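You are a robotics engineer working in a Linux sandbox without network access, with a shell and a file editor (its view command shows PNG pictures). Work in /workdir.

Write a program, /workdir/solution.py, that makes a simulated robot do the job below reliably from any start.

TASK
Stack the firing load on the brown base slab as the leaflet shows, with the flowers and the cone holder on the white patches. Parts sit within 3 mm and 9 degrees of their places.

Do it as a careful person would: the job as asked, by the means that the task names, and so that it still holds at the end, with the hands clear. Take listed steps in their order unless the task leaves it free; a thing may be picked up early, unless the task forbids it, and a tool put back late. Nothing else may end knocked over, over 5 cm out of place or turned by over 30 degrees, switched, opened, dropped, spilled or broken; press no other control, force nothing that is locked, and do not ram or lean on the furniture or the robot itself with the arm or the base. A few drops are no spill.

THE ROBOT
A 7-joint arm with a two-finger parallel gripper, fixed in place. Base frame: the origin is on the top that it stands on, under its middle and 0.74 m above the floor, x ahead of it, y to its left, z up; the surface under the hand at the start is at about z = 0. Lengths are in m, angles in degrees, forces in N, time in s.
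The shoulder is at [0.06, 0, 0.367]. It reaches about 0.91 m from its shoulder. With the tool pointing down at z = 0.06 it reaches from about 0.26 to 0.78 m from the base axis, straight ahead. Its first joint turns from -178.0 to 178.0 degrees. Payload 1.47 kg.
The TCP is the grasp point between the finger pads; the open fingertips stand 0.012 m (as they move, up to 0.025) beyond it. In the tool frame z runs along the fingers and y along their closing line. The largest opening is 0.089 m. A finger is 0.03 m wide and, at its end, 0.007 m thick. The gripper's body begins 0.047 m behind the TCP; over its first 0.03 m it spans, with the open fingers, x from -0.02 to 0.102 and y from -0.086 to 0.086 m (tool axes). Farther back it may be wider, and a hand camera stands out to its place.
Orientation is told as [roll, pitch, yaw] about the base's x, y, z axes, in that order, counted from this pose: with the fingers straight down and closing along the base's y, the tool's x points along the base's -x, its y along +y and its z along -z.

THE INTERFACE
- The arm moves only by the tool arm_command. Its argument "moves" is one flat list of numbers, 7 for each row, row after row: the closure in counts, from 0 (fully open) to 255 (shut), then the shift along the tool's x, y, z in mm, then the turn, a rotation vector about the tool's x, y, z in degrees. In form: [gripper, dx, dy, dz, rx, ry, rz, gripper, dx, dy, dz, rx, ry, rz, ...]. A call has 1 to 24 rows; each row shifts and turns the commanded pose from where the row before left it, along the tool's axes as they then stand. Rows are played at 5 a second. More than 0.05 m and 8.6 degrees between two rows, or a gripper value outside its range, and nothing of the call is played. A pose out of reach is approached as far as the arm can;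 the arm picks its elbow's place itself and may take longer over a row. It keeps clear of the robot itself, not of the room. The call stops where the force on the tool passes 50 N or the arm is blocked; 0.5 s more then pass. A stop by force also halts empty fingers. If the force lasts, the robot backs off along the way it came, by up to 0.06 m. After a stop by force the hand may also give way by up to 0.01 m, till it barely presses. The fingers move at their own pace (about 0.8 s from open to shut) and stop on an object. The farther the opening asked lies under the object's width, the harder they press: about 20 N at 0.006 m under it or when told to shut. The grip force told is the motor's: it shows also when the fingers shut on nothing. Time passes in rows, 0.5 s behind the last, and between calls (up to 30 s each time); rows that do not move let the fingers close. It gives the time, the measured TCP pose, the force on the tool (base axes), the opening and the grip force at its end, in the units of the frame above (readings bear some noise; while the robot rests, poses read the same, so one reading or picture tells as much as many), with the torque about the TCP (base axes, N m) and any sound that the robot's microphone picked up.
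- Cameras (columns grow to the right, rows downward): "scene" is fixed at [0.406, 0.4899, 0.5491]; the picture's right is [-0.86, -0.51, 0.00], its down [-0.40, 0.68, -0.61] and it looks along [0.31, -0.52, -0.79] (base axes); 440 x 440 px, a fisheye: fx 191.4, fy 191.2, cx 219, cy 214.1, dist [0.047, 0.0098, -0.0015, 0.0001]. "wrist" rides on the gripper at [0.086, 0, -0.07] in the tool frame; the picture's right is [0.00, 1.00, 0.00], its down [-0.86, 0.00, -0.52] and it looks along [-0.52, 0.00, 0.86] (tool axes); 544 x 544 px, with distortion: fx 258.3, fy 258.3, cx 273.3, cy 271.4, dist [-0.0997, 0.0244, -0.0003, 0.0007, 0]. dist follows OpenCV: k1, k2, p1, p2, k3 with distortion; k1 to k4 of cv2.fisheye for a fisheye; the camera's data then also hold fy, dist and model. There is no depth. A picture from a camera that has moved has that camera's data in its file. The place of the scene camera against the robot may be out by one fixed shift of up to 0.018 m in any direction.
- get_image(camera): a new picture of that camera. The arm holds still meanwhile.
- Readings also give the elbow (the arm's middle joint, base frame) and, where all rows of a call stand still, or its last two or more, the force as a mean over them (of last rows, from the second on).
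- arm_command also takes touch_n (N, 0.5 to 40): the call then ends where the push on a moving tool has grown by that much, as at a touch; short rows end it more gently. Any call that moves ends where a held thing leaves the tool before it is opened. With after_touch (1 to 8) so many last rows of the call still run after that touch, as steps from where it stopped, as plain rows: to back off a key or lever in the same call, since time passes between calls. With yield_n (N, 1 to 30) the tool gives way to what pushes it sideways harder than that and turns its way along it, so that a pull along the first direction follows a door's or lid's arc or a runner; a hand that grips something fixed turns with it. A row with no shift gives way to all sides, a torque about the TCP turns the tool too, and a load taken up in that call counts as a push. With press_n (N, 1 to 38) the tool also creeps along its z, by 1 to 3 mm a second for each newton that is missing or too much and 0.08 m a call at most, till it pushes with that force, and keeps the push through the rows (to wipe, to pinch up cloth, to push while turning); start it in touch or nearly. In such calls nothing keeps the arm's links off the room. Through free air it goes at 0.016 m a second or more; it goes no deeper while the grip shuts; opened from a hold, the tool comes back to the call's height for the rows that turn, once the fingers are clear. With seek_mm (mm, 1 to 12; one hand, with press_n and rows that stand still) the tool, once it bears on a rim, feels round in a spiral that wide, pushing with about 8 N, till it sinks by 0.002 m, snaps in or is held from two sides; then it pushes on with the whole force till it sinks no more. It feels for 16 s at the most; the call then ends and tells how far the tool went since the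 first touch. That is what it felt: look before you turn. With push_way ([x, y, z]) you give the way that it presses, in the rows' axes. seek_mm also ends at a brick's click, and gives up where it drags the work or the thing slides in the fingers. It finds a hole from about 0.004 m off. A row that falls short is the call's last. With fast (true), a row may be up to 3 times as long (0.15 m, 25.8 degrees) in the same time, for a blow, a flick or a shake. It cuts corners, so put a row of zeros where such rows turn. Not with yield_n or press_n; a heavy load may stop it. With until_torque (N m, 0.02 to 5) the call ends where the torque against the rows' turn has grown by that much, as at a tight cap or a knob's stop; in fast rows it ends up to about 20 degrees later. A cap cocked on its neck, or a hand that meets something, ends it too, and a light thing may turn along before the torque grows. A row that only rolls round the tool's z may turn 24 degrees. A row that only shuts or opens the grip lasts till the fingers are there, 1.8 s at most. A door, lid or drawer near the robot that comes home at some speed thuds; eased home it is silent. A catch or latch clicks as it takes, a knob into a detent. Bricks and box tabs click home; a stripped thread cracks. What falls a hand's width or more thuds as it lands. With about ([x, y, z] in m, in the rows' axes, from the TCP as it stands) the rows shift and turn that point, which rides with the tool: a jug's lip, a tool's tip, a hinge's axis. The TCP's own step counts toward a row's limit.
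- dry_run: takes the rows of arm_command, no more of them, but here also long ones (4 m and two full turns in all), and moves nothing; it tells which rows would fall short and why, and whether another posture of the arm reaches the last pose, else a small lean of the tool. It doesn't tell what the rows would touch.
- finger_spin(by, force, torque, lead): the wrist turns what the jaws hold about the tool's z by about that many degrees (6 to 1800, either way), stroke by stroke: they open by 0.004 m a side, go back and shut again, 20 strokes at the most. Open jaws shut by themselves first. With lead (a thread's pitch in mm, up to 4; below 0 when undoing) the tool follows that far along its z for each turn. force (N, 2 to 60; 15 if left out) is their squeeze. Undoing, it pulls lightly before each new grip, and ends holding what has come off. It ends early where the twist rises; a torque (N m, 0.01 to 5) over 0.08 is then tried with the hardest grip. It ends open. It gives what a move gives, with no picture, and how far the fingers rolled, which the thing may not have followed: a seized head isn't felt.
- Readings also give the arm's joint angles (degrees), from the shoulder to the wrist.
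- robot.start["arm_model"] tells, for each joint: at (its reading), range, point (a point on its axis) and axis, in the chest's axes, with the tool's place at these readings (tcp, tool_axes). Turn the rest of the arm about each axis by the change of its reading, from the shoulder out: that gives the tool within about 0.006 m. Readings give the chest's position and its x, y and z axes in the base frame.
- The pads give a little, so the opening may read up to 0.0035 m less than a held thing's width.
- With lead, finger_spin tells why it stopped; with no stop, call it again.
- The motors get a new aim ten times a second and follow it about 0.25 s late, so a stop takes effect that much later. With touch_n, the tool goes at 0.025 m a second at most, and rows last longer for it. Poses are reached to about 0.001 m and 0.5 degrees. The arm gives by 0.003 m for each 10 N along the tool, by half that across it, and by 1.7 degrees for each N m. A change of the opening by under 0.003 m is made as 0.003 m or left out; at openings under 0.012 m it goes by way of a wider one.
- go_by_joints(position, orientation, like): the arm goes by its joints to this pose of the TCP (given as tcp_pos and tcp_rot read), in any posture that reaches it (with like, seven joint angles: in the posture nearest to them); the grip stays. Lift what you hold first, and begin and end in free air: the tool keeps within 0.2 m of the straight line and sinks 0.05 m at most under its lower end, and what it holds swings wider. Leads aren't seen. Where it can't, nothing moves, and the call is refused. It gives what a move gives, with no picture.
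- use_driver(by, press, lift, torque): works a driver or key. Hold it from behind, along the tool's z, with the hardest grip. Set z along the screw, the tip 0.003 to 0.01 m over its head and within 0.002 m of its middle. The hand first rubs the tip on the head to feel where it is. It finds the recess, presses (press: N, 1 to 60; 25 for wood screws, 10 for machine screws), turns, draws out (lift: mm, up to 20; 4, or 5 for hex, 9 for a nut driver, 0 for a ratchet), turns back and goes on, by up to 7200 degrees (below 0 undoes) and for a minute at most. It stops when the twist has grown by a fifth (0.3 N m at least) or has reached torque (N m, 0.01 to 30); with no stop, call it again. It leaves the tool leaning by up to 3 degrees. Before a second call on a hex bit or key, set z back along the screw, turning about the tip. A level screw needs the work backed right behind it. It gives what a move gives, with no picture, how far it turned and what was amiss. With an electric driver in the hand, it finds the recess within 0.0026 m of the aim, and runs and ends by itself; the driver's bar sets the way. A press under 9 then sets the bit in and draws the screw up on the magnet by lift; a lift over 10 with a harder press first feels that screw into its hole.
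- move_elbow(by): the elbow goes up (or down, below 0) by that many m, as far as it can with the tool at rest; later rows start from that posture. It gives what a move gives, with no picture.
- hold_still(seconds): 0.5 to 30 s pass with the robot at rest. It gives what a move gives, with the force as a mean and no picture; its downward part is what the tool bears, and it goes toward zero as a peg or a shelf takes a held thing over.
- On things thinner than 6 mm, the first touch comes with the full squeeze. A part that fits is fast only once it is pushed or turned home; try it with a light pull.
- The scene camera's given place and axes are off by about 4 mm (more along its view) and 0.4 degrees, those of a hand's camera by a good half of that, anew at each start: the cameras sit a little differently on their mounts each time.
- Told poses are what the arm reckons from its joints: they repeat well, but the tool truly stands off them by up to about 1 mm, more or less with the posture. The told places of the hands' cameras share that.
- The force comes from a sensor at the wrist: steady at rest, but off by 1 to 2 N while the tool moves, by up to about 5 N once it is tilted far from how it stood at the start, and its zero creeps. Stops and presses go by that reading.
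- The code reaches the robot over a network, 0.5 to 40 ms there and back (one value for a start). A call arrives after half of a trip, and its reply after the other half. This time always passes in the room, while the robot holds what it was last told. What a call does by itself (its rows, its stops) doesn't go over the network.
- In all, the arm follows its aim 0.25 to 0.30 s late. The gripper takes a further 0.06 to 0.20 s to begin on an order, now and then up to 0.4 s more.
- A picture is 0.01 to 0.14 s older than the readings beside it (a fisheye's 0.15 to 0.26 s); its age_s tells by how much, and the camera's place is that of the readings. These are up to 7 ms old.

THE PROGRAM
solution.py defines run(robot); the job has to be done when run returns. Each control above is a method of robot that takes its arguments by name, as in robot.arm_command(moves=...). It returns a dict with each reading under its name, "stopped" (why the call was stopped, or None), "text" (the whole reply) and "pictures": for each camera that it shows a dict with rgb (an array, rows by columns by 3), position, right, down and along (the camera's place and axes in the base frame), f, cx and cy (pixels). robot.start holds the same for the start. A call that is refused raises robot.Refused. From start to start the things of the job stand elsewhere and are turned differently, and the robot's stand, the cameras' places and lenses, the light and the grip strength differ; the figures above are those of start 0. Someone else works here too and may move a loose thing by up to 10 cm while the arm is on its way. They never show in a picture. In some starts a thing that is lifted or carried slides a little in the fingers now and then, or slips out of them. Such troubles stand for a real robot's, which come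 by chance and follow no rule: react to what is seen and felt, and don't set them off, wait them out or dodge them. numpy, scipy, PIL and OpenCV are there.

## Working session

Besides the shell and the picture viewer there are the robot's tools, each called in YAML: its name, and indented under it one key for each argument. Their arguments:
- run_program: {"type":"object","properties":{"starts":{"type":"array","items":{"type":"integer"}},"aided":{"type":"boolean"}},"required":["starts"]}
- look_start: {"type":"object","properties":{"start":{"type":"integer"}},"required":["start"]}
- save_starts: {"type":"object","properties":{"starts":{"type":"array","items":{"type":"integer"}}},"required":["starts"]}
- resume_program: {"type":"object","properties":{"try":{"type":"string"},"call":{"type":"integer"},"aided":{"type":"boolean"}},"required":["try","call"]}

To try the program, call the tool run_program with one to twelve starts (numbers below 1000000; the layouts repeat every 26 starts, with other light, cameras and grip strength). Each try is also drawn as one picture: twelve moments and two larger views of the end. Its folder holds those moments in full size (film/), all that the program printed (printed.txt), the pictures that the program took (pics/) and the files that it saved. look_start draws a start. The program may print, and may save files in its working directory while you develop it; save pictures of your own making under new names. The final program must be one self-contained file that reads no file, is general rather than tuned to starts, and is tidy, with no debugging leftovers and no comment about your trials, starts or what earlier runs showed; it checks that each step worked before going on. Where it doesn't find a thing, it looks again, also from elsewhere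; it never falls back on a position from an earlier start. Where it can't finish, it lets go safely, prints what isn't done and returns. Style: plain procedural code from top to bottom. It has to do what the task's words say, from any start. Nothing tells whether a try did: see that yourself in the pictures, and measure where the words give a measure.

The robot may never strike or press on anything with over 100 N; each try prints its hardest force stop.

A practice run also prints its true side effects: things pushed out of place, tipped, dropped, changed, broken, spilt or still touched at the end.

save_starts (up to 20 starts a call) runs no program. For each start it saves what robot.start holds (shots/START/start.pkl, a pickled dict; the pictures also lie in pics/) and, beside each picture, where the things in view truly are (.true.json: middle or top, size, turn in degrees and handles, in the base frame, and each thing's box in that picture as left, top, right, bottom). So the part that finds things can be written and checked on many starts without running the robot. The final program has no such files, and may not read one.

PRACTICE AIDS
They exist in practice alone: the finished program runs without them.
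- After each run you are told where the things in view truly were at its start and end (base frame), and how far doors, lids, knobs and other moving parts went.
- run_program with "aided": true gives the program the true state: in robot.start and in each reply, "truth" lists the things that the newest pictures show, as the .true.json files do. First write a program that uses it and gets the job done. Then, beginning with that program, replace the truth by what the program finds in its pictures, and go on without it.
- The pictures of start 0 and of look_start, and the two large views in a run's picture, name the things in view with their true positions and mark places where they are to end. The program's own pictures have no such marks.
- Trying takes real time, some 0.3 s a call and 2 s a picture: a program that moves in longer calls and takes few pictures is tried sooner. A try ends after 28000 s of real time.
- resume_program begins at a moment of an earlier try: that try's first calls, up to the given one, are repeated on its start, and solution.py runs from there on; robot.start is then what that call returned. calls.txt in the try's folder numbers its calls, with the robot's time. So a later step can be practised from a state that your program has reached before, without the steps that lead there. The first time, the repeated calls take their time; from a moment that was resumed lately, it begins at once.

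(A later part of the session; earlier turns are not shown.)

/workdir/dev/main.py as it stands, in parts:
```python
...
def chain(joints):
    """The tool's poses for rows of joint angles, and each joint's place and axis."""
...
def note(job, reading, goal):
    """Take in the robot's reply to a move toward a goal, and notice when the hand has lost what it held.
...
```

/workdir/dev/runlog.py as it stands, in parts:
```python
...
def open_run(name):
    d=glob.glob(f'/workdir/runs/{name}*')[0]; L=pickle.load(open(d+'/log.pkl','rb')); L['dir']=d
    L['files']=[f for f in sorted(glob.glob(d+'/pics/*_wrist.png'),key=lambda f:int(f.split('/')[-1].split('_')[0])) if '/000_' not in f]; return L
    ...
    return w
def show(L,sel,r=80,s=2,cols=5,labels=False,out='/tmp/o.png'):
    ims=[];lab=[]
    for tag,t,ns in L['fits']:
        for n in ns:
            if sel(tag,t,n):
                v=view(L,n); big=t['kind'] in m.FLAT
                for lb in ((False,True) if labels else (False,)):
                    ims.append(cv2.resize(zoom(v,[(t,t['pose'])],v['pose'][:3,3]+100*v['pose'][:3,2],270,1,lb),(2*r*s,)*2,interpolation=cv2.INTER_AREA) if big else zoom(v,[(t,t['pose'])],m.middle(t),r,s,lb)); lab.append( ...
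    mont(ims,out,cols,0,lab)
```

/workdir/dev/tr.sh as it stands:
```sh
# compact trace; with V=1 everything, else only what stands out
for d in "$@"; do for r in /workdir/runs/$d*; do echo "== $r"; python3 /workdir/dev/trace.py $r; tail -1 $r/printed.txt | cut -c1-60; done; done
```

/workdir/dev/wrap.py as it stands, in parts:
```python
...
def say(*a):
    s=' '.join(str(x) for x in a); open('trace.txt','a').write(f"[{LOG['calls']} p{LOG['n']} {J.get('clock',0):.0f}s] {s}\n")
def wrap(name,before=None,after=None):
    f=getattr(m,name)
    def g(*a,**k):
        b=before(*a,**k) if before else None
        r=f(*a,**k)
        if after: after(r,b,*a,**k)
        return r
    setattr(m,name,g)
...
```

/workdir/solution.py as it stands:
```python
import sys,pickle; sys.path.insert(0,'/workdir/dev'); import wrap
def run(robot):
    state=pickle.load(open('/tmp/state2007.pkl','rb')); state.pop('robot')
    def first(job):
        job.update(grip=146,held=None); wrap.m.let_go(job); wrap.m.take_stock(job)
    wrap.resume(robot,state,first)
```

resume_program:
  try: "044_start2007"
  call: 574
  aided: true

```text
start 2007: the program ran to its end; ended at 1243 s after 215 calls; force stops 0; side effects: none; picture: runs/048_start2007/film.png
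truly, at the start (base frame, m): kiln base slab middle [0.54, 0.008, 0.026], turned 134.0 degrees; tall kiln prop middle [0.352, 0.157, 0.056], turned 3.0 degrees; tall kiln prop middle [0.183, 0.206, 0.056], turned 120.0 degrees; tall kiln prop middle [0.221, 0.187, 0.056], turned 134.0 degrees; kiln shelf board middle [0.787, -0.101, 0.029], turned 134.0 degrees; short kiln prop middle [0.206, 0.091, 0.012], turned 135.0 degrees; short kiln prop middle [0.306, 0.206, 0.047], turned 65.0 degrees; short kiln prop middle [0.275, 0.239, 0.047], turned 134.0 degrees; kiln shelf board middle [0.668, -0.215, 0.029], turned 134.0 degrees; unfired rose middle [0.392, 0.234, 0.03], turned 134.0 degrees; unfired dahlia middle [0.357, 0.374, 0.028], turned 159.0 degrees; unfired peony middle [0.428, -0.038, 0.03], turned -32.0 degrees; cone holder middle [0.667, 0.057, 0.02], turned 168.0 degrees; green firing cone middle [0.413, 0.331, 0.041], turned 134.0 degrees; white firing cone middle [0.51, 0.23, 0.041], turned 134.0 degrees; blue firing cone middle [0.462, 0.28, 0.041], turned 134.0 degrees
truly, at the end (base frame, m): kiln base slab middle [0.54, 0.008, 0.026], turned 134.0 degrees; tall kiln prop middle [0.504, -0.027, 0.074], turned -1.0 degrees; kiln shelf board middle [0.54, 0.008, 0.166], turned 134.0 degrees; short kiln prop middle [0.524, 0.092, 0.144], turned 81.0 degrees; short kiln prop middle [0.624, -0.012, 0.144], turned 111.0 degrees; short kiln prop middle [0.504, -0.027, 0.144], turned 112.0 degrees; kiln shelf board middle [0.54, 0.008, 0.105], turned 134.0 degrees; unfired rose middle [0.48, 0.03, 0.048], turned -169.0 degrees; unfired dahlia middle [0.565, -0.043, 0.125], turned 126.0 degrees; kiln ware board middle [0.554, 0.022, 0.012], turned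 134.0 degrees; firing load leaflet middle [0.361, -0.2, 0.133], turned 134.0 degrees
Setback: the short prop slipped out of the fingers
calls 215 pics 49 503s {'arm_command': 176, 'go_by_joints': 177, 'hold_still': 48, 'get_image': 34}
```

```bash
cd /workdir/dev && V=1 sh tr.sh 048_start2007 | cut -c1-330
```

```text
== /workdir/runs/048_start2007
19 p6 survey short prop L 0.86 19
19 p6 CHECK board s0.93 [0.9 0.2]; dahlia s0.78/36 [0.7 -0.5]; peony s0.84 [-0.2 -0.7]; short s0.68 [-0.7 0.6]; short s0.68 [-0.3 0.2]
25 p8 CHECK board s0.92 [-0.1 -0.2]; dahlia s0.74/36 [0. -0.1]; peony s0.85 [0. -0.1]; short s0.68 [-0.1 0.]; short s0.72 [-0.1 0.]
45 p13 study short prop s0.74 tilt 67
45 p13 CHECK board s0.91 [-0.2 0.1]; dahlia s0.75/36 [-0.3 0.3]; peony s0.83 [0.3 -0.1]; short s0.64 [0.2 -0.3]; short s0.61 [0. 0.2]
52 p15 short [413 -71 25] y-191 p-12 lying; short s0.79 [-0.4 0.]; w24.5; SET DOWN [370.4 286.6 23.4] tilt 67; hand s0.36 [0. 0. 0.]; gap -6.0 [-0.7 0.5]
71 p17 CHECK board s0.93 [0.3 0.1]; dahlia s0.77/36 [0.2 -0.2]; peony s0.83 [-0.2 0.]; short s0.72 [-0.1 0.1]; short s0.68 [0. -0.4]
87 p22 study short prop s0.81 tilt 90
87 p22 CHECK board s0.93 [0. -0.3]; dahlia s0.76/36 [0.2 -0.]; peony s0.85 [-0.1 0.1]; short s0.65 [-0. 0.2]; short s0.62 [-0. 0.2]
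94 p24 short [338 264 25] y-128 p-42 lying; short s0.95 [-0.3 -0.5]; w23.9; SET DOWN [353. 259.8 12.] tilt 0; hand s0.26 [0. 0. 0.]; gap 2.8 [-0.5 0.3]
114 p26 CHECK board s0.93 [-0.2 0.3]; dahlia s0.78/36 [-0.1 0.2]; peony s0.82 [0. -0.2]; short s0.61 [0.1 -0.2]; short s0.65 [-0.1 0.]
121 p28 short [353 260 47] y89 p0; short s0.84 [2.2 -4.8]
130 p29 STOP arm_command stopped in row 3: the held thing left the tool
130 p29 ## Setback: the short prop slipped out of the fingers
150 p35 survey 19
150 p35 CHECK board s0.93 [0.3 -0.2]; dahlia s0.77/37 [-0.1 -0.1]; peony s0.85 [-0.1 0.1]; short s0.68 [-0.2 0.1]; short s0.65 [0.1 0.]
156 p37 CHECK board s0.91 [-0. 0.2]; dahlia s0.79/36 [-0. 0.1]; peony s0.85 [0. -0.]; short s0.66 [0.1 0.]; short s0.68 [-0.1 -0.]
162 p39 short [355 257 47] y-87 p-0; short s0.82 [0.6 0.7]; w24.5; hand s0.55 [0. 0. 0.]; board s0.92 [-0.2 -0.2]; gap 0.0 [0.4 -0.]; board s0.97 [-0.2 0.]; short s0.60 [0.6 -0.5]; off [-0.6 0.]
182 p42 CHECK board s0.92 [0.4 0.1]; dahlia s0.77/36 [0. 0.]; peony s0.85 [0. -0.]; short s0.66 [-0.1 0.1]; short s0.67 [-0. -0.1]; short s0.64 [-0.2 0.3]
189 p44 board [787 -101 28] y-46 p12; board s1.00 [0. 0.2]; w25.1; peek; short s0.75 [0.5 -0.9]; short s0.59 [0.1 -0.2]; short s0.00/0 [0. 0.]; hand s0.95 [-0.4 0.5 1.2] ry-0.3; gap -0.4 [1. -0.9]; board s0.99 [0.7 -0.5]; off [-0.9 -0.3]
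calls 215 pics 49 503s {'arm_command': 176, 'go_by_joints': 
```

```bash
cd /workdir/runs && for f in 0*/trace.txt; do grep -B3 "slipped out" $f | grep -v "^--" | cut -c1-110 | awk -v f=${f%%/*} '{printf "%s | ", $0} /slipped/{print "  <" f ">"}' | sed 's/\[[0-9]* p[0-9]* \([0-9]*s\)\]/\1/g' | cut -c1-330; done; cat ../dev/t_jolt.py | head -30
```

```text
81s PICK holder [633  96  19] y-45 p-0  | 90s   holder s0.95 [-0.4  0.9] | 96s STOP arm_command stopped in row 3: the held thing left the tool; the commanded pose is now the me | 96s ## Setback: the holder slipped out of the fingers |   <014_start0>
842s PICK holder [654 -43  37] y-38 p6  | 848s   holder s0.37 [-0.3  0.2] | 854s STOP arm_command stopped in row 3: the held thing left the tool; the commanded pose is now the | 854s ## Setback: the holder slipped out of the fingers |   <016_start2>
79s PICK rose [444 174  30] y-176 p-0  | 86s   rose s0.82/17 [-0.3 -0.1] | 94s STOP arm_command stopped in row 3: the held thing left the tool; the commanded pose is now the me | 94s ## Setback: the rose slipped out of the fingers |   <017_start2>
1379s   short s0.89 [-0.3  0.3] | 1385s  w24.4 | 1386s STOP arm_command stopped in row 1: the held thing left the tool; the commanded pose is now th | 1386s ## Setback: the short prop slipped out of the fingers |   <020_start23>
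439s  hand s0.93 [ 0. -1. -0.]  | 439s   board s0.92 [-0.5  0.8] | 441s STOP arm_command stopped in row 1: the held thing left the tool; the commanded pose is now the  | 441s ## Setback: the peony slipped out of the fingers |   <023_start5>
96s   rose s0.93/28 [-0.2  0.3] | 102s  w44.5 | 104s STOP arm_command stopped in row 3: the held thing left the tool; the commanded pose is now the m | 104s ## Setback: the rose slipped out of the fingers |   <032_start29>
470s  peek | 476s STOP go_by_joints the held thing left the tool; the commanded pose is now the measured one | 476s SOUND heard: thud | 476s ## Setback: the board slipped out of the fingers |   <032_start29>
661s  peek | 671s STOP go_by_joints the held thing left the tool; the commanded pose is now the measured one | 671s SOUND heard: thud | 671s ## Setback: the board slipped out of the fingers |   <032_start30>
374s   tall s0.80 [ 0.3 -0.3] | 380s  w24.4 | 381s STOP arm_command stopped in row 1: the held thing left the tool; the commanded pose is now the  | 381s ## Setback: the tall prop slipped out of the fingers |   <032_start33>
567s PICK tall [ 53 579  56] y-190 p-0  | 579s   tall s0.78 [ 0.6 -0. ] | 585s STOP arm_command stopped in row 3: the held thing left the tool; the commanded pose is now the  | 585s ## Setback: the tall prop slipped out of the fingers |   <037_start42>
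162s   holder s0.87 [1.3 0.5] | 171s  w26.0 | 172s STOP arm_command stopped in row 3: the held thing left the tool; the commanded pose is now the  | 172s ## Setback: the holder slipped out of the fingers |   <041_start42>
495s   peony s0.95/19 [-0.8  0.3] | 501s  w43.7 | 503s STOP go_by_joints the held thing left the tool; the commanded pose is now the measured one | 503s ## Setback: the peony slipped out of the fingers |   <041_start5271>
159s PICK holder [632  96  19] y-45 p-0  | 164s   holder s0.97 [ 0.6 -0.1] | 170s STOP arm_command stopped in row 3: the held thing left the tool; the commanded pose is now the m | 170s ## Setback: the holder slipped out of the fingers |   <043_start1040>
789s  w24.4 | 789s  peek | 790s STOP arm_command stopped in row 2: the held thing left the tool; the commanded pose is now the  | 790s ## Setback: the board slipped out of the fingers |   <043_start1051>
745s  w24.9 | 745s  peek | 746s STOP arm_command stopped in row 2: the held thing left the tool; the commanded pose is now the  | 746s ## Setback: the board slipped out of the fingers |   <043_start5231>
1085s PICK short [353 260  47] y89 p0  | 1097s   short s0.84 [ 2.2 -4.8] | 1103s STOP arm_command stopped in row 3: the held thing left the tool; the commanded pose is now the | 1103s ## Setback: the short prop slipped out of the fingers |   <048_start2007>
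import pickle,glob,sys,re,numpy as np
for a in sys.argv[1:]:
  for d in sorted(glob.glob(f'/workdir/runs/{a}*')):
    try: L=pickle.load(open(d+'/log.pkl','rb'))
    except Exception: continue
    picks={}
    for l in open(d+'/trace.txt'):
        k=re.match(r'\[(\d+) p(\d+) \d+s\] (PICK \w+| w\d)',l)
        if k and k[3].startswith('PICK'): last=k[3][5:]
        elif k: picks[int(k[2])]=last
    seen=[]; out={}
    for n in sorted(L['truth']):
        for t in L['truth'][n] or []:
            if 'yaw' not in t: continue
            c=np.array(t['centre'])
            old=[s for s in seen if s['name']==t['name'] and np.linalg.norm(s['c']-c)<0.004]
            if old:
                s=old[0]; dy=(t['yaw']-s['yaw']+180)%360-180
                between=[f'{picks[p]}@{p}' for p in range(s['n'],n) if p in picks]
                if abs(dy)>=3 and n-s['age']>1: out.setdefault((n,tuple(between[-2:])),[]).append(f"{t['name'].split()[0]}{t['name'].split()[-1][:2]} z{c[2]*1000:.0f} {dy:.0f}")
                s.update(c=c,yaw=t['yaw'],n=n)
            else: seen.append(dict(name=t['name'],c=c,yaw=t['yaw'],n=n,age=n))
    print(d[-11:],'; '.join(f'p{k[0]} {list(k[1])} {" ".join(v)}' for k,v in out.items()))
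```

```bash
cd /workdir/dev && cat > stress.py <<'E'
# practice only: lets go of things in mid-travel, to exercise the recovery
import wrap, numpy as np
m=wrap.m; S=dict(rng=None,left=3,arm=False)
pick0,swing0=m.pick,m.swing
def pick(job,t,g):
    pick0(job,t,g); S['arm']=S['left']>0 and S['rng'].random()<(0.12 if t['kind']=='board' else 0.22)
def swing(job,goal,joints,halvings=2):
    if not (S['arm'] and job['held']): return swing0(job,goal,joints,halvings)
    S['arm']=False; S['left']-=1; f=S['rng'].uniform(0.2,1); q=job['joints']+f*(joints-job['joints'])
    swing0(job,m.chain(q[None])[0][0],q)
    wrap.say('## DROP',job['held']['kind'],job['tool'][:3,3].round(),f'f{f:.2f}')
    r=job['robot']; r.arm_command(moves=[round(255*(1-min((job['width']+8)/89,1))),0,0,0,0,0,0]); r.hold_still(seconds=0.5)
    m.note(job,r.arm_command(moves=[255,0,0,0,0,0,0]),job['aim'])
m.pick,m.swing=pick,swing
def run(robot):
    S['rng']=np.random.default_rng(int(np.asarray(robot.start['pictures']['wrist']['rgb']).sum())); wrap.LIMIT[0]=1100; wrap.run(robot)
E
echo "import sys; sys.path.insert(0,'/workdir/dev'); from stress import run" > /workdir/solution.py; cd /workdir; python -c "import solution"; python dev/t_flow.py 2>&1 | tail -3 | cut -c1-200
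```

```text
   start5271 peony n3 true 171 | t0 s0.37/30 e1 | t75 s0.38/139 e4 | t130 s0.38/174 e7 | t172 s0.95/205 e1 13s
   start5271 peony n6 true 171 | t0 s0.33/93 e3 | t75 s0.36/319 e4 | t130 s0.30/406 e4 | t172 s0.76/366 e1 19s
   start5271 peony n3 true 171 | t0 s0.24/30 e1 | t75 s0.34/141 e4 | t130 s0.38/237 e10 | t172 s0.94/209 e1 14s
```

run_program:
  starts: [3028,3030,3031,3032,3033,3034,3035,3036]
  aided: true

```text
start 3028: the program ran to its end; ended at 794 s after 447 calls; force stops 0; side effects: none; picture: runs/049_start3028/film.png
truly, at the start (base frame, m): kiln base slab middle [0.543, 0.004, 0.026], turned 136.0 degrees; tall kiln prop middle [0.322, 0.112, 0.056], turned 5.0 degrees; tall kiln prop middle [0.239, 0.13, 0.056], turned -57.0 degrees; tall kiln prop middle [0.292, 0.329, 0.056], turned -118.0 degrees; kiln shelf board middle [0.794, -0.096, 0.029], turned 136.0 degrees; short kiln prop middle [0.466, -0.076, 0.047], turned -9.0 degrees; short kiln prop middle [0.331, 0.241, 0.047], turned -165.0 degrees; short kiln prop middle [0.261, 0.246, 0.047], turned 103.0 degrees; kiln shelf board middle [0.68, -0.214, 0.029], turned 136.0 degrees; unfired rose middle [0.387, 0.225, 0.03], turned 136.0 degrees; unfired dahlia middle [0.338, 0.372, 0.028], turned 149.0 degrees; unfired peony middle [0.163, 0.2, 0.03], turned -128.0 degrees; cone holder middle [0.699, 0.025, 0.02], turned 105.0 degrees; green firing cone middle [0.405, 0.322, 0.041], turned 136.0 degrees; white firing cone middle [0.505, 0.224, 0.041], turned 136.0 degrees; blue firing cone middle [0.455, 0.273, 0.041], turned 136.0 degrees
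truly, at the end (base frame, m): kiln base slab middle [0.543, 0.004, 0.026], turned 136.0 degrees; tall kiln prop middle [0.628, -0.012, 0.074], turned 145.0 degrees; tall kiln prop middle [0.524, 0.087, 0.074], turned 49.0 degrees; tall kiln prop middle [0.509, -0.032, 0.074], turned -120.0 degrees; kiln shelf board middle [0.794, -0.096, 0.029], turned 136.0 degrees; short kiln prop middle [0.466, -0.076, 0.047], turned -9.0 degrees; short kiln prop middle [0.331, 0.241, 0.047], turned -165.0 degrees; short kiln prop middle [0.261, 0.246, 0.047], turned 103.0 degrees; kiln shelf board middle [0.543, 0.004, 0.105], turned 136.0 degrees; unfired rose middle [0.484, 0.023, 0.048], turned 128.0 degrees; unfired dahlia middle [0.57, -0.047, 0.125], turned 160.0 degrees; unfired peony middle [0.472, 0.129, 0.029], turned -157.0 degrees; cone holder middle [0.573, 0.034, 0.038], turned 136.0 degrees; kiln ware board middle [0.557, 0.018, 0.012], turned 136.0 degrees; firing load leaflet middle [0.38, -0.22, 0.133], turned 135.0 degrees
Setback: the peony slipped out of the fingers
Setback: the peony cannot be picked up
Setback: the peony cannot be picked up
Setback: the peony cannot be picked up
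calls 447 pics 96 1768s {'arm_command': 405, 'go_by_joints': 290, 'hold_still': 101, 'get_image': 86}

start 3030: the program ran to its end; ended at 548 s after 287 calls; force stops 0; side effects: none; picture: runs/049_start3030/film.png
truly, at the start (base frame, m): kiln base slab middle [0.436, -0.438, 0.026], turned 89.0 degrees; tall kiln prop middle [0.304, -0.231, 0.056], turned -136.0 degrees; tall kiln prop middle [0.363, -0.154, 0.056], turned -157.0 degrees; tall kiln prop middle [0.319, -0.03, 0.056], turned -126.0 degrees; kiln shelf board middle [0.534, -0.69, 0.029], turned 89.0 degrees; short kiln prop middle [0.6, -0.437, 0.047], turned 180.0 degrees; short kiln prop middle [0.535, -0.147, 0.047], turned -21.0 degrees; short kiln prop middle [0.317, -0.131, 0.047], turned 146.0 degrees; kiln shelf board middle [0.369, -0.687, 0.029], turned 89.0 degrees; unfired rose middle [0.577, -0.035, 0.03], turned 130.0 degrees; unfired dahlia middle [0.452, -0.158, 0.028], turned 92.0 degrees; unfired peony middle [0.323, -0.356, 0.03], turned 37.0 degrees; cone holder middle [0.543, -0.516, 0.02], turned 73.0 degrees; green firing cone middle [0.575, -0.121, 0.041], turned 89.0 degrees; white firing cone middle [0.572, -0.261, 0.041], turned 89.0 degrees; blue firing cone middle [0.574, -0.191, 0.041], turned 89.0 degrees
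truly, at the end (base frame, m): kiln base slab middle [0.436, -0.438, 0.026], turned 89.0 degrees; tall kiln prop middle [0.304, -0.231, 0.056], turned -136.0 degrees; tall kiln prop middle [0.363, -0.154, 0.056], turned -157.0 degrees; tall kiln prop middle [0.319, -0.03, 0.056], turned -126.0 degrees; kiln shelf board middle [0.534, -0.69, 0.029], turned 89.0 degrees; short kiln prop middle [0.6, -0.437, 0.047], turned 180.0 degrees; short kiln prop middle [0.535, -0.147, 0.047], turned -21.0 degrees; short kiln prop middle [0.317, -0.131, 0.047], turned 146.0 degrees; kiln shelf board middle [0.369, -0.687, 0.029], turned 89.0 degrees; unfired rose middle [0.41, -0.383, 0.048], turned 120.0 degrees; unfired dahlia middle [0.452, -0.158, 0.028], turned 92.0 degrees; unfired peony middle [0.323, -0.356, 0.03], turned 37.0 degrees; cone holder middle [0.479, -0.44, 0.038], turned 89.0 degrees; green firing cone middle [0.518, -0.439, 0.015], turned 174.0 degrees; kiln ware board middle [0.456, -0.439, 0.012], turned 89.0 degrees; firing load leaflet middle [0.172, -0.377, 0.133], turned 90.0 degrees
Setback: the green cone slipped out of the fingers
Setback: the green cone slipped out of the fingers
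Setback: the green cone cannot be picked up
Setback: the green cone cannot be picked up
Setback: the green cone cannot be picked up
calls 287 pics 70 1548s {'arm_command': 148, 'go_by_joints': 259, 'hold_still': 75, 'get_image': 63}

start 3031: the program ran to its end; ended at 582 s after 313 calls; force stops 0; side effects: none; picture: runs/049_start3031/film.png
truly, at the start (base frame, m): kiln base slab middle [0.43, 0.435, 0.026], turned 180.0 degrees; tall kiln prop middle [0.29, 0.494, 0.056], turned -135.0 degrees; tall kiln prop middle [0.046, 0.404, 0.056], turned -3.0 degrees; tall kiln prop middle [0.13, 0.512, 0.056], turned -85.0 degrees; kiln shelf board middle [0.68, 0.538, 0.029], turned 180.0 degrees; short kiln prop middle [0.499, 0.296, 0.047], turned 55.0 degrees; short kiln prop middle [0.103, 0.314, 0.047], turned -76.0 degrees; short kiln prop middle [0.109, 0.363, 0.047], turned -157.0 degrees; kiln shelf board middle [0.68, 0.373, 0.029], turned 180.0 degrees; unfired rose middle [0.026, 0.317, 0.03], turned -154.0 degrees; unfired dahlia middle [0.028, 0.462, 0.028], turned 112.0 degrees; unfired peony middle [0.189, 0.472, 0.03], turned -84.0 degrees; cone holder middle [0.494, 0.567, 0.02], turned -165.0 degrees; green firing cone middle [0.11, 0.568, 0.041], turned 180.0 degrees; white firing cone middle [0.25, 0.568, 0.041], turned 180.0 degrees; blue firing cone middle [0.18, 0.568, 0.041], turned 180.0 degrees
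truly, at the end (base frame, m): kiln base slab middle [0.43, 0.435, 0.026], turned 180.0 degrees; tall kiln prop middle [0.29, 0.494, 0.056], turned -135.0 degrees; tall kiln prop middle [0.046, 0.404, 0.056], turned -3.0 degrees; tall kiln prop middle [0.13, 0.512, 0.056], turned -85.0 degrees; kiln shelf board middle [0.68, 0.538, 0.029], turned 180.0 degrees; short kiln prop middle [0.499, 0.296, 0.047], turned 55.0 degrees; short kiln prop middle [0.109, 0.363, 0.047], turned -157.0 degrees; kiln shelf board middle [0.68, 0.373, 0.029], turned 180.0 degrees; unfired rose middle [0.375, 0.407, 0.048], turned -59.0 degrees; unfired dahlia middle [0.028, 0.462, 0.028], turned 112.0 degrees; unfired peony middle [0.189, 0.472, 0.03], turned -84.0 degrees; cone holder middle [0.43, 0.477, 0.038], turned -180.0 degrees; green firing cone middle [0.378, 0.523, 0.015], turned -102.0 degrees; white firing cone middle [0.25, 0.568, 0.041], turned 180.0 degrees; kiln ware board middle [0.43, 0.455, 0.012], turned 180.0 degrees; firing load leaflet middle [0.43, 0.17, 0.133], turned 180.0 degrees
Setback: the fingers did not get round the holder
Setback: the green cone slipped out of the fingers
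Setback: the fingers did not get round the green cone
Setback: the fingers did not get round the green cone
Setback: the fingers did not get round the green cone
calls 313 pics 75 1517s {'arm_command': 171, 'go_by_joints': 264, 'hold_still': 77, 'get_image': 68}

start 3032: the program ran to its end; ended at 494 s after 272 calls; force stops 0; side effects: none; picture: runs/049_start3032/film.png
truly, at the start (base frame, m): kiln base slab middle [0.429, 0.432, 0.026], turned 179.0 degrees; tall kiln prop middle [0.336, 0.602, 0.056], turned 12.0 degrees; tall kiln prop middle [0.053, 0.578, 0.056], turned -44.0 degrees; tall kiln prop middle [0.134, 0.343, 0.056], turned 29.0 degrees; kiln shelf board middle [0.68, 0.533, 0.029], turned 179.0 degrees; short kiln prop middle [0.227, 0.321, 0.047], turned -80.0 degrees; short kiln prop middle [0.022, 0.467, 0.047], turned 68.0 degrees; short kiln prop middle [0.043, 0.419, 0.047], turned 73.0 degrees; kiln shelf board middle [0.678, 0.368, 0.029], turned 179.0 degrees; unfired rose middle [0.164, 0.486, 0.03], turned 179.0 degrees; unfired dahlia middle [0.079, 0.486, 0.028], turned 179.0 degrees; unfired peony middle [0.268, 0.511, 0.03], turned -82.0 degrees; cone holder middle [0.456, 0.551, 0.02], turned -163.0 degrees; green firing cone middle [0.11, 0.568, 0.041], turned 179.0 degrees; white firing cone middle [0.25, 0.567, 0.041], turned 179.0 degrees; blue firing cone middle [0.18, 0.568, 0.041], turned 179.0 degrees
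truly, at the end (base frame, m): kiln base slab middle [0.429, 0.432, 0.026], turned 179.0 degrees; tall kiln prop middle [0.336, 0.602, 0.056], turned 12.0 degrees; tall kiln prop middle [0.053, 0.578, 0.056], turned -44.0 degrees; tall kiln prop middle [0.134, 0.343, 0.056], turned 29.0 degrees; kiln shelf board middle [0.68, 0.533, 0.029], turned 179.0 degrees; short kiln prop middle [0.227, 0.321, 0.047], turned -80.0 degrees; short kiln prop middle [0.022, 0.467, 0.047], turned 68.0 degrees; short kiln prop middle [0.043, 0.419, 0.047], turned 73.0 degrees; kiln shelf board middle [0.678, 0.368, 0.029], turned 179.0 degrees; unfired rose middle [0.374, 0.405, 0.048], turned 177.0 degrees; unfired dahlia middle [0.079, 0.486, 0.028], turned 179.0 degrees; unfired peony middle [0.268, 0.511, 0.03], turned -82.0 degrees; cone holder middle [0.429, 0.475, 0.038], turned 180.0 degrees; green firing cone middle [0.378, 0.522, 0.015], turned -101.0 degrees; white firing cone middle [0.25, 0.567, 0.041], turned 179.0 degrees; blue firing cone middle [0.18, 0.568, 0.041], turned 179.0 degrees
Setback: the green cone slipped out of the fingers
Setback: the fingers did not get round the green cone
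Setback: the fingers did not get round the green cone
Setback: the fingers did not get round the green cone
calls 272 pics 64 1287s {'arm_command': 163, 'go_by_joints': 210, 'hold_still': 62, 'get_image': 62}

start 3033: the program ran to its end; ended at 558 s after 253 calls; force stops 0; side effects: none; picture: runs/049_start3033/film.png
truly, at the start (base frame, m): kiln base slab middle [0.612, -0.067, 0.026], turned 135.0 degrees; tall kiln prop middle [0.631, 0.105, 0.056], turned 152.0 degrees; tall kiln prop middle [0.318, 0.071, 0.056], turned 9.0 degrees; tall kiln prop middle [0.252, 0.13, 0.056], turned -160.0 degrees; kiln shelf board middle [0.861, -0.171, 0.029], turned 135.0 degrees; short kiln prop middle [0.271, 0.251, 0.013], turned -133.0 degrees; short kiln prop middle [0.453, 0.333, 0.047], turned -47.0 degrees; short kiln prop middle [0.363, 0.087, 0.047], turned 133.0 degrees; kiln shelf board middle [0.745, -0.288, 0.029], turned 135.0 degrees; unfired rose middle [0.475, 0.169, 0.03], turned -83.0 degrees; unfired dahlia middle [0.376, 0.228, 0.028], turned 150.0 degrees; unfired peony middle [0.441, -0.042, 0.03], turned 71.0 degrees; cone holder middle [0.701, 0.011, 0.02], turned 162.0 degrees; green firing cone middle [0.479, 0.253, 0.041], turned 135.0 degrees; white firing cone middle [0.578, 0.154, 0.041], turned 135.0 degrees; blue firing cone middle [0.529, 0.204, 0.041], turned 135.0 degrees
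truly, at the end (base frame, m): kiln base slab middle [0.612, -0.067, 0.026], turned 135.0 degrees; tall kiln prop middle [0.631, 0.105, 0.056], turned 152.0 degrees; tall kiln prop middle [0.318, 0.071, 0.056], turned 9.0 degrees; tall kiln prop middle [0.252, 0.13, 0.056], turned -160.0 degrees; kiln shelf board middle [0.861, -0.171, 0.029], turned 135.0 degrees; short kiln prop middle [0.271, 0.251, 0.013], turned -133.0 degrees; short kiln prop middle [0.453, 0.333, 0.047], turned -47.0 degrees; short kiln prop middle [0.363, 0.087, 0.047], turned 133.0 degrees; kiln shelf board middle [0.745, -0.288, 0.029], turned 135.0 degrees; unfired rose middle [0.552, -0.048, 0.048], turned -57.0 degrees; unfired dahlia middle [0.376, 0.228, 0.028], turned 150.0 degrees; unfired peony middle [0.441, -0.042, 0.03], turned 71.0 degrees; cone holder middle [0.693, 0.017, 0.02], turned 149.0 degrees; white firing cone middle [0.578, 0.154, 0.041], turned 135.0 degrees; kiln ware board middle [0.626, -0.053, 0.012], turned 135.0 degrees; firing load leaflet middle [0.437, -0.274, 0.133], turned 136.0 degrees
Setback: the holder slipped out of the fingers
Setback: no holder is to be seen
Setback: no holder is to be seen
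Setback: no holder is to be seen
calls 253 pics 73 1750s {'arm_command': 101, 'go_by_joints': 290, 'hold_still': 69, 'get_image': 70}

start 3034: the program ran to its end; ended at 1119 s after 640 calls; force stops 0; side effects: none; picture: runs/049_start3034/film.png
truly, at the start (base frame, m): kiln base slab middle [0.612, -0.067, 0.026], turned 135.0 degrees; tall kiln prop middle [0.52, -0.141, 0.056], turned 129.0 degrees; tall kiln prop middle [0.307, 0.184, 0.056], turned -2.0 degrees; tall kiln prop middle [0.433, 0.292, 0.056], turned 84.0 degrees; kiln shelf board middle [0.861, -0.171, 0.029], turned 135.0 degrees; short kiln prop middle [0.513, 0.291, 0.047], turned 175.0 degrees; short kiln prop middle [0.25, 0.145, 0.047], turned -117.0 degrees; short kiln prop middle [0.339, 0.12, 0.047], turned -145.0 degrees; kiln shelf board middle [0.745, -0.288, 0.029], turned 135.0 degrees; unfired rose middle [0.437, 0.14, 0.03], turned -24.0 degrees; unfired dahlia middle [0.399, 0.216, 0.028], turned 135.0 degrees; unfired peony middle [0.503, 0.066, 0.03], turned 95.0 degrees; cone holder middle [0.686, 0.048, 0.02], turned -99.0 degrees; green firing cone middle [0.479, 0.253, 0.041], turned 135.0 degrees; white firing cone middle [0.578, 0.154, 0.041], turned 135.0 degrees; blue firing cone middle [0.529, 0.204, 0.041], turned 135.0 degrees
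truly, at the end (base frame, m): kiln base slab middle [0.612, -0.067, 0.026], turned 135.0 degrees; tall kiln prop middle [0.576, -0.102, 0.074], turned -139.0 degrees; kiln shelf board middle [0.611, -0.066, 0.105], turned 135.0 degrees; short kiln prop middle [0.577, -0.102, 0.144], turned -95.0 degrees; short kiln prop middle [0.696, -0.085, 0.144], turned -147.0 degrees; kiln shelf board middle [0.612, -0.067, 0.166], turned 135.0 degrees; unfired rose middle [0.553, -0.048, 0.048], turned -9.0 degrees; unfired dahlia middle [0.637, -0.117, 0.125], turned 94.0 degrees; unfired peony middle [0.561, -0.041, 0.127], turned 146.0 degrees; cone holder middle [0.641, -0.037, 0.038], turned 135.0 degrees; blue firing cone middle [0.62, -0.016, 0.063], turned 135.0 degrees; kiln ware board middle [0.626, -0.053, 0.012], turned 135.0 degrees; firing load leaflet middle [0.441, -0.274, 0.133], turned 133.0 degrees
Setback: the holder slipped out of the fingers
Setback: the holder is not where it was seen
Setback: the holder is not where it was seen
Setback: the holder slipped out of the fingers
Setback: the tall prop slipped out of the fingers
calls 640 pics 135 2320s {'arm_command': 587, 'go_by_joints': 443, 'hold_still': 137, 'get_image': 123}

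start 3035: the program ran to its end; ended at 617 s after 325 calls; force stops 0; side effects: kiln cone green is still touched; picture: runs/049_start3035/film.png
truly, at the start (base frame, m): kiln base slab middle [0.625, -0.08, 0.026], turned 156.0 degrees; tall kiln prop middle [0.44, 0.072, 0.056], turned 24.0 degrees; tall kiln prop middle [0.338, 0.06, 0.056], turned -158.0 degrees; tall kiln prop middle [0.399, 0.151, 0.056], turned -127.0 degrees; kiln shelf board middle [0.867, -0.173, 0.029], turned 134.0 degrees; short kiln prop middle [0.669, 0.111, 0.047], turned 62.0 degrees; short kiln prop middle [0.384, 0.081, 0.047], turned -175.0 degrees; short kiln prop middle [0.32, 0.192, 0.047], turned -123.0 degrees; kiln shelf board middle [0.749, -0.289, 0.029], turned 134.0 degrees; unfired rose middle [0.436, 0.321, 0.03], turned -159.0 degrees; unfired dahlia middle [0.447, 0.181, 0.028], turned -56.0 degrees; unfired peony middle [0.512, 0.086, 0.03], turned -144.0 degrees; cone holder middle [0.711, 0.024, 0.02], turned 134.0 degrees; green firing cone middle [0.489, 0.254, 0.041], turned 134.0 degrees; white firing cone middle [0.587, 0.154, 0.041], turned 134.0 degrees; blue firing cone middle [0.538, 0.204, 0.041], turned 134.0 degrees
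truly, at the end (base frame, m): kiln base slab middle [0.625, -0.08, 0.026], turned 156.0 degrees; tall kiln prop middle [0.44, 0.072, 0.056], turned 24.0 degrees; tall kiln prop middle [0.338, 0.06, 0.056], turned -158.0 degrees; tall kiln prop middle [0.399, 0.151, 0.056], turned -127.0 degrees; kiln shelf board middle [0.867, -0.173, 0.029], turned 134.0 degrees; short kiln prop middle [0.669, 0.111, 0.047], turned 62.0 degrees; short kiln prop middle [0.384, 0.081, 0.047], turned -175.0 degrees; short kiln prop middle [0.32, 0.192, 0.047], turned -123.0 degrees; kiln shelf board middle [0.749, -0.289, 0.029], turned 134.0 degrees; unfired rose middle [0.562, -0.083, 0.048], turned -144.0 degrees; unfired dahlia middle [0.447, 0.181, 0.028], turned -56.0 degrees; unfired peony middle [0.512, 0.086, 0.03], turned -144.0 degrees; cone holder middle [0.643, -0.041, 0.038], turned 156.0 degrees; green firing cone middle [0.626, 0.091, 0.015], turned -162.0 degrees; white firing cone middle [0.587, 0.154, 0.041], turned 134.0 degrees; kiln ware board middle [0.633, -0.053, 0.012], turned 134.0 degrees
Setback: the green cone slipped out of the fingers
Setback: the green cone slipped out of the fingers
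Setback: the fingers missed the green cone
Setback: the fingers missed the green cone
Setback: the fingers missed the green cone
calls 325 pics 76 1620s {'arm_command': 195, 'go_by_joints': 278, 'hold_still': 79, 'get_image': 71}

start 3036: the program ran to its end; ended at 1133 s after 668 calls; force stops 0; side effects: none; picture: runs/049_start3036/film.png
truly, at the start (base frame, m): kiln base slab middle [0.612, -0.067, 0.026], turned 135.0 degrees; tall kiln prop middle [0.606, 0.192, 0.056], turned 2.0 degrees; tall kiln prop middle [0.491, 0.299, 0.056], turned -159.0 degrees; tall kiln prop middle [0.254, 0.146, 0.056], turned -175.0 degrees; kiln shelf board middle [0.861, -0.171, 0.029], turned 135.0 degrees; short kiln prop middle [0.445, -0.088, 0.047], turned 142.0 degrees; short kiln prop middle [0.361, 0.103, 0.047], turned 13.0 degrees; short kiln prop middle [0.314, 0.069, 0.047], turned 21.0 degrees; kiln shelf board middle [0.745, -0.288, 0.029], turned 135.0 degrees; unfired rose middle [0.46, 0.157, 0.03], turned 135.0 degrees; unfired dahlia middle [0.416, 0.31, 0.028], turned 39.0 degrees; unfired peony middle [0.41, 0.05, 0.03], turned -172.0 degrees; cone holder middle [0.704, 0.025, 0.02], turned 135.0 degrees; green firing cone middle [0.479, 0.253, 0.041], turned 135.0 degrees; white firing cone middle [0.578, 0.154, 0.041], turned 135.0 degrees; blue firing cone middle [0.529, 0.204, 0.041], turned 135.0 degrees
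truly, at the end (base frame, m): kiln base slab middle [0.612, -0.067, 0.026], turned 135.0 degrees; tall kiln prop middle [0.594, 0.017, 0.074], turned -88.0 degrees; kiln shelf board middle [0.612, -0.067, 0.105], turned 135.0 degrees; short kiln prop middle [0.576, -0.103, 0.144], turned 152.0 degrees; short kiln prop middle [0.696, -0.085, 0.144], turned 21.0 degrees; short kiln prop middle [0.594, 0.017, 0.144], turned 86.0 degrees; kiln shelf board middle [0.611, -0.067, 0.166], turned 135.0 degrees; unfired rose middle [0.553, -0.047, 0.048], turned 133.0 degrees; unfired peony middle [0.561, -0.041, 0.127], turned 42.0 degrees; cone holder middle [0.641, -0.037, 0.038], turned 135.0 degrees; blue firing cone middle [0.62, -0.017, 0.063], turned 135.0 degrees; kiln ware board middle [0.626, -0.053, 0.012], turned 135.0 degrees; firing load leaflet middle [0.406, -0.246, 0.133], turned 136.0 degrees
Setback: the tall prop slipped out of the fingers
Setback: the tall prop slipped out of the fingers
Setback: the peony slipped out of the fingers
calls 668 pics 129 2276s {'arm_command': 703, 'go_by_joints': 359, 'hold_still': 135, 'get_image': 120}
```

```bash
cd /workdir/dev && for s in 3028 3030 3031 3032 3033 3035; do echo "=== $s"; grep -A60 -m1 "DROP" ../runs/049_start$s/trace.txt | grep -v "^\[[0-9 ps]*\]   \(slab\|rose\|holder\|board\|dahlia\) " | sed 's/\[[0-9]* \(p[0-9]*\) [0-9]*s\]/\1/' | cut -c1-150 | head -26; done
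```

```text
=== 3028
p63 ## DROP peony [434. 104. 235.] f0.78
p63 SOUND heard: thud
p63 ## Setback: the peony slipped out of the fingers
p69 survey peony L 0.82 19
p69 CHECK
p74 study peony s0.85 tilt 170
p74   REQ ('hold_still', '', [0.4684, 0.133, 0.1497], [0.2, -0.4, -0.1], 0.014)
p74 ## Setback: the peony cannot be picked up
p80 survey peony L 0.81 19
p80 CHECK
p85 study peony s0.79 tilt 170
p85   REQ ('hold_still', '', [0.4693, 0.1333, 0.1498], [0.3, -0.5, 0.1], 0.014)
p85 ## Setback: the peony cannot be picked up
p91 survey peony L 0.87 19
p91 CHECK
p96 study peony s0.86 tilt 169
p96   REQ ('hold_still', '', [0.4688, 0.1337, 0.1491], [0.3, -1.0, 0.0], 0.014)
p96 ## Setback: the peony cannot be picked up
=== 3030
p28 ## DROP green cone [ 573. -235.  162.] f0.33
p28 SOUND heard: thud
p28 ## Setback: the green cone slipped out of the fingers
p34 survey green cone 0.47 19
p34 CHECK
p36 PICK green [ 576 -235   41] y-261 p-0 
p37   green s0.81 [-2.3  9.2]
p37  w13.9
p37 ## DROP green cone [ 522. -392.  160.] f0.68
p37 SOUND heard: thud
p37 ## Setback: the green cone slipped out of the fingers
p43 survey green cone L 0.72 19
p43 CHECK
p48 study green cone s0.74 tilt 91
p48   REQ ('hold_still', '', [0.522, -0.4329, 0.1376], [-0.2, -0.6, 0.7], 0.0139)
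p48 ## Setback: the green cone cannot be picked up
p54 survey green cone L 0.66 19
p54 CHECK
p59 study green cone s0.72 tilt 91
p59   REQ ('hold_still', '', [0.5225, -0.4331, 0.1359], [-0.4, -0.8, 0.5], 0.0139)
p59 ## Setback: the green cone cannot be picked up
p65 survey green cone L 0.81 19
p65 CHECK
p70 study green cone s0.75 tilt 90
p70   REQ ('hold_still', '', [0.5219, -0.4327, 0.1355], [0.2, -0.6, 0.5], 0.0139)
p70 ## Setback: the green cone cannot be picked up
=== 3031
p39 ## DROP green cone [342. 533. 158.] f0.66
p39 SOUND heard: thud
p39 ## Setback: the green cone slipped out of the fingers
p45 survey green cone L 0.85 19
p45 CHECK
p50 study green cone s0.97 tilt 90
p50 PICK green [378 526  17] y-0 p0 lying
p51   green s0.98 [-0.2 -0.2]
p51   REQ ('arm_command', '', [0.3587, 0.5296, 0.048], [-0.1, -0.1, -0.2], 0.0279)
p51 ## Setback: the fingers did not get round the green cone
p57 survey green cone L 0.83 19
p57 CHECK
p62 study green cone s0.94 tilt 90
p62 PICK green [378 526  17] y-180 p0 lying
p63   green s0.85 [-0.1  0. ]
p63   REQ ('arm_command', '', [0.359, 0.5302, 0.0487], [0.0, 0.2, -0.6], 0.0279)
p63 ## Setback: the fingers did not get round the green cone
p69 survey green cone L 0.90 19
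p69 CHECK
p74 study green cone s0.98 tilt 90
p74 PICK green [378 526  17] y0 p-12 lying
p75   green s0.98 [-0.2 -0.4]
p75   REQ ('hold_still', '', [0.3605, 0.5284, 0.0489], [-0.1, -0.1, -0.3], 0.0279)
p75 ## Setback: the fingers did not get round the green cone
=== 3032
p28 ## DROP green cone [346. 532. 160.] f0.66
p28 SOUND heard: thud
p28 ## Setback: the green cone slipped out of the fingers
p34 survey green cone L 0.92 19
p34 CHECK
p39 study green cone s0.98 tilt 90
p39 PICK green [379 524  17] y-11 p-12 lying
p40   green s1.00 [-0.1 -0. ]
p40   REQ ('hold_still', '', [0.3612, 0.5269, 0.0486], [-0.3, 0.2, 0.9], 0.026)
p40 ## Setback: the fingers did not get round the green cone
p46 survey green cone L 0.89 19
p46 CHECK
p51 study green cone s0.97 tilt 90
p51 PICK green [379 524  17] y-191 p12 lying
p52   green s0.92 [ 0.2 -0.1]
p52   REQ ('hold_still', '', [0.362, 0.5271, 0.0482], [-0.8, 0.7, 0.6], 0.026)
p52 ## Setback: the fingers did not get round the green cone
p58 survey green cone L 0.88 19
p58 CHECK
p63 study green cone s0.98 tilt 90
p63 PICK green [379 524  17] y1 p12 lying
p64   green s0.96 [ 0.1 -0.1]
p64   REQ ('arm_command', '', [0.3587, 0.5272, 0.0484], [-0.5, 0.4, 1.0], 0.0288)
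p64 ## Setback: the fingers did not get round the green cone
=== 3033
p25 ## DROP holder [673. -13. 161.] f0.49
p25 SOUND heard: thud
p25 ## Setback: the holder slipped out of the fingers
p37 survey short prop L 0.80, white cone 0.57 18
p37 CHECK
p39 CHECK
p41   REQ ('hold_still', '', [0.6072, -0.0792, 0.1986], [0.2, -0.1, 0.4], 0.014)
p41 ## Setback: no holder is to be seen
p53 survey short prop L 0.89 18
p53 CHECK
p55 CHECK
p57   REQ ('hold_still', '', [0.6078, -0.0801, 0.1982], [0.2, -0.1, 0.2], 0.014)
p57 ## Setback: no holder is to be seen
p69 survey short prop L 0.87 18
p69 CHECK
p71 CHECK
p73   REQ ('hold_still', '', [0.6071, -0.0795, 0.199], [0.1, 0.1, 0.2], 0.014)
p73 ## Setback: no holder is to be seen
=== 3035
p28 ## DROP green cone [605. 126. 163.] f0.50
p28 SOUND heard: thud
p28 ## Setback: the green cone slipped out of the fingers
p34 survey green cone L 0.98 19
p34 CHECK
p39 study green cone s0.98 tilt 90
p39 PICK green [616  95  17] y-73 p-48 lying
p40   green s1.00 [-0.4  0.2]
p40 STOP arm_command stopped in row 3: the held thing left the tool; the commanded pose is now the measured one
p40 ## Setback: the green cone slipped out of the fingers
p46 survey green cone L 0.97 19
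p46 CHECK
p51 study green cone s0.98 tilt 90
p51 PICK green [622  91  17] y-74 p-42 lying
p52   green s1.00 [-0.1  0.3]
p52   REQ ('arm_command', '', [0.6229, 0.0934, 0.0462], [-0.9, -0.1, 7.0], 0.0072)
p52 ## Setback: the fingers missed the green cone
p58 survey green cone L 0.98 19
p58 CHECK
p63 study green cone s0.99 tilt 90
p63 PICK green [625  91  17] y-254 p-36 lying
p64   green s1.00 [0.1 0. ]
p64   REQ ('arm_command', '', [0.623, 0.1047, 0.0469], [-1.7, 1.2, 6.1], 0.0068)
p64 ## Setback: the fingers missed the green cone
p70 survey green cone L 0.97 19
p70 CHECK
```

```bash
cd /workdir/dev && grep -B4 -A1 "did not get round the holder" ../runs/049_start3031/trace.txt ../runs/043_start1047/trace.txt | cut -d/ -f4- | cut -c1-170; cat > /tmp/v.py <<'E'
import sys; sys.path.insert(0,'/workdir/dev')
from runlog import *
ims=[]
for run,ns in (('049_start3031',(51,63,48)),('049_start3033',(27,28,31))):
    L=open_run(run)
    for n in ns:
        im=cv2.imread(L['files'][n-1])[:450]; im=(255*(im/255)**0.8).astype(np.uint8); cv2.putText(im,f'{run[-4:]} {n}',(5,25),0,0.8,(0,255,0),2); ims.append(im)
cv2.imwrite('/tmp/o.png',np.vstack([np.hstack(ims[:3]),np.hstack(ims[3:])]))
print([t for t in L['truth'][27] if 'holder' in t['name']])
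E
python /tmp/v.py
```

```text
trace.txt-[89 p24 170s]   rose s0.80 [-0.4  0.2]
trace.txt-[89 p24 170s] PICK holder [493 567  19] y-165 p-6 
trace.txt-[95 p25 179s]   holder s0.95 [0.5 0.3]
trace.txt-[98 p25 184s]   REQ ('arm_command', '', [0.4921, 0.566, 0.0537], [0.0, -0.1, -0.2], 0.0363)
trace.txt:[98 p25 184s] ## Setback: the fingers did not get round the holder
trace.txt-[117 p31 206s] survey  19
--
trace.txt-[91 p24 166s]   rose s0.95 [-0.  -0.7]
trace.txt-[91 p24 166s] PICK holder [750 -27  19] y-209 p-0 
trace.txt-[96 p25 172s]   holder s0.94 [ 0.8 -0.2]
trace.txt-[99 p25 177s]   REQ ('arm_command', '', [0.7517, -0.0269, 0.0528], [0.2, 0.0, 0.4], 0.0357)
trace.txt:[99 p25 177s] ## Setback: the fingers did not get round the holder
trace.txt-[118 p31 200s] survey  19
[{'name': 'cone holder', 'centre': [0.693, 0.017, 0.02], 'size': [0.086, 0.026, 0.015], 'yaw': 149.0, 'tilt': 180, 'foot_top_z': [0.012, 0.027]}]
```

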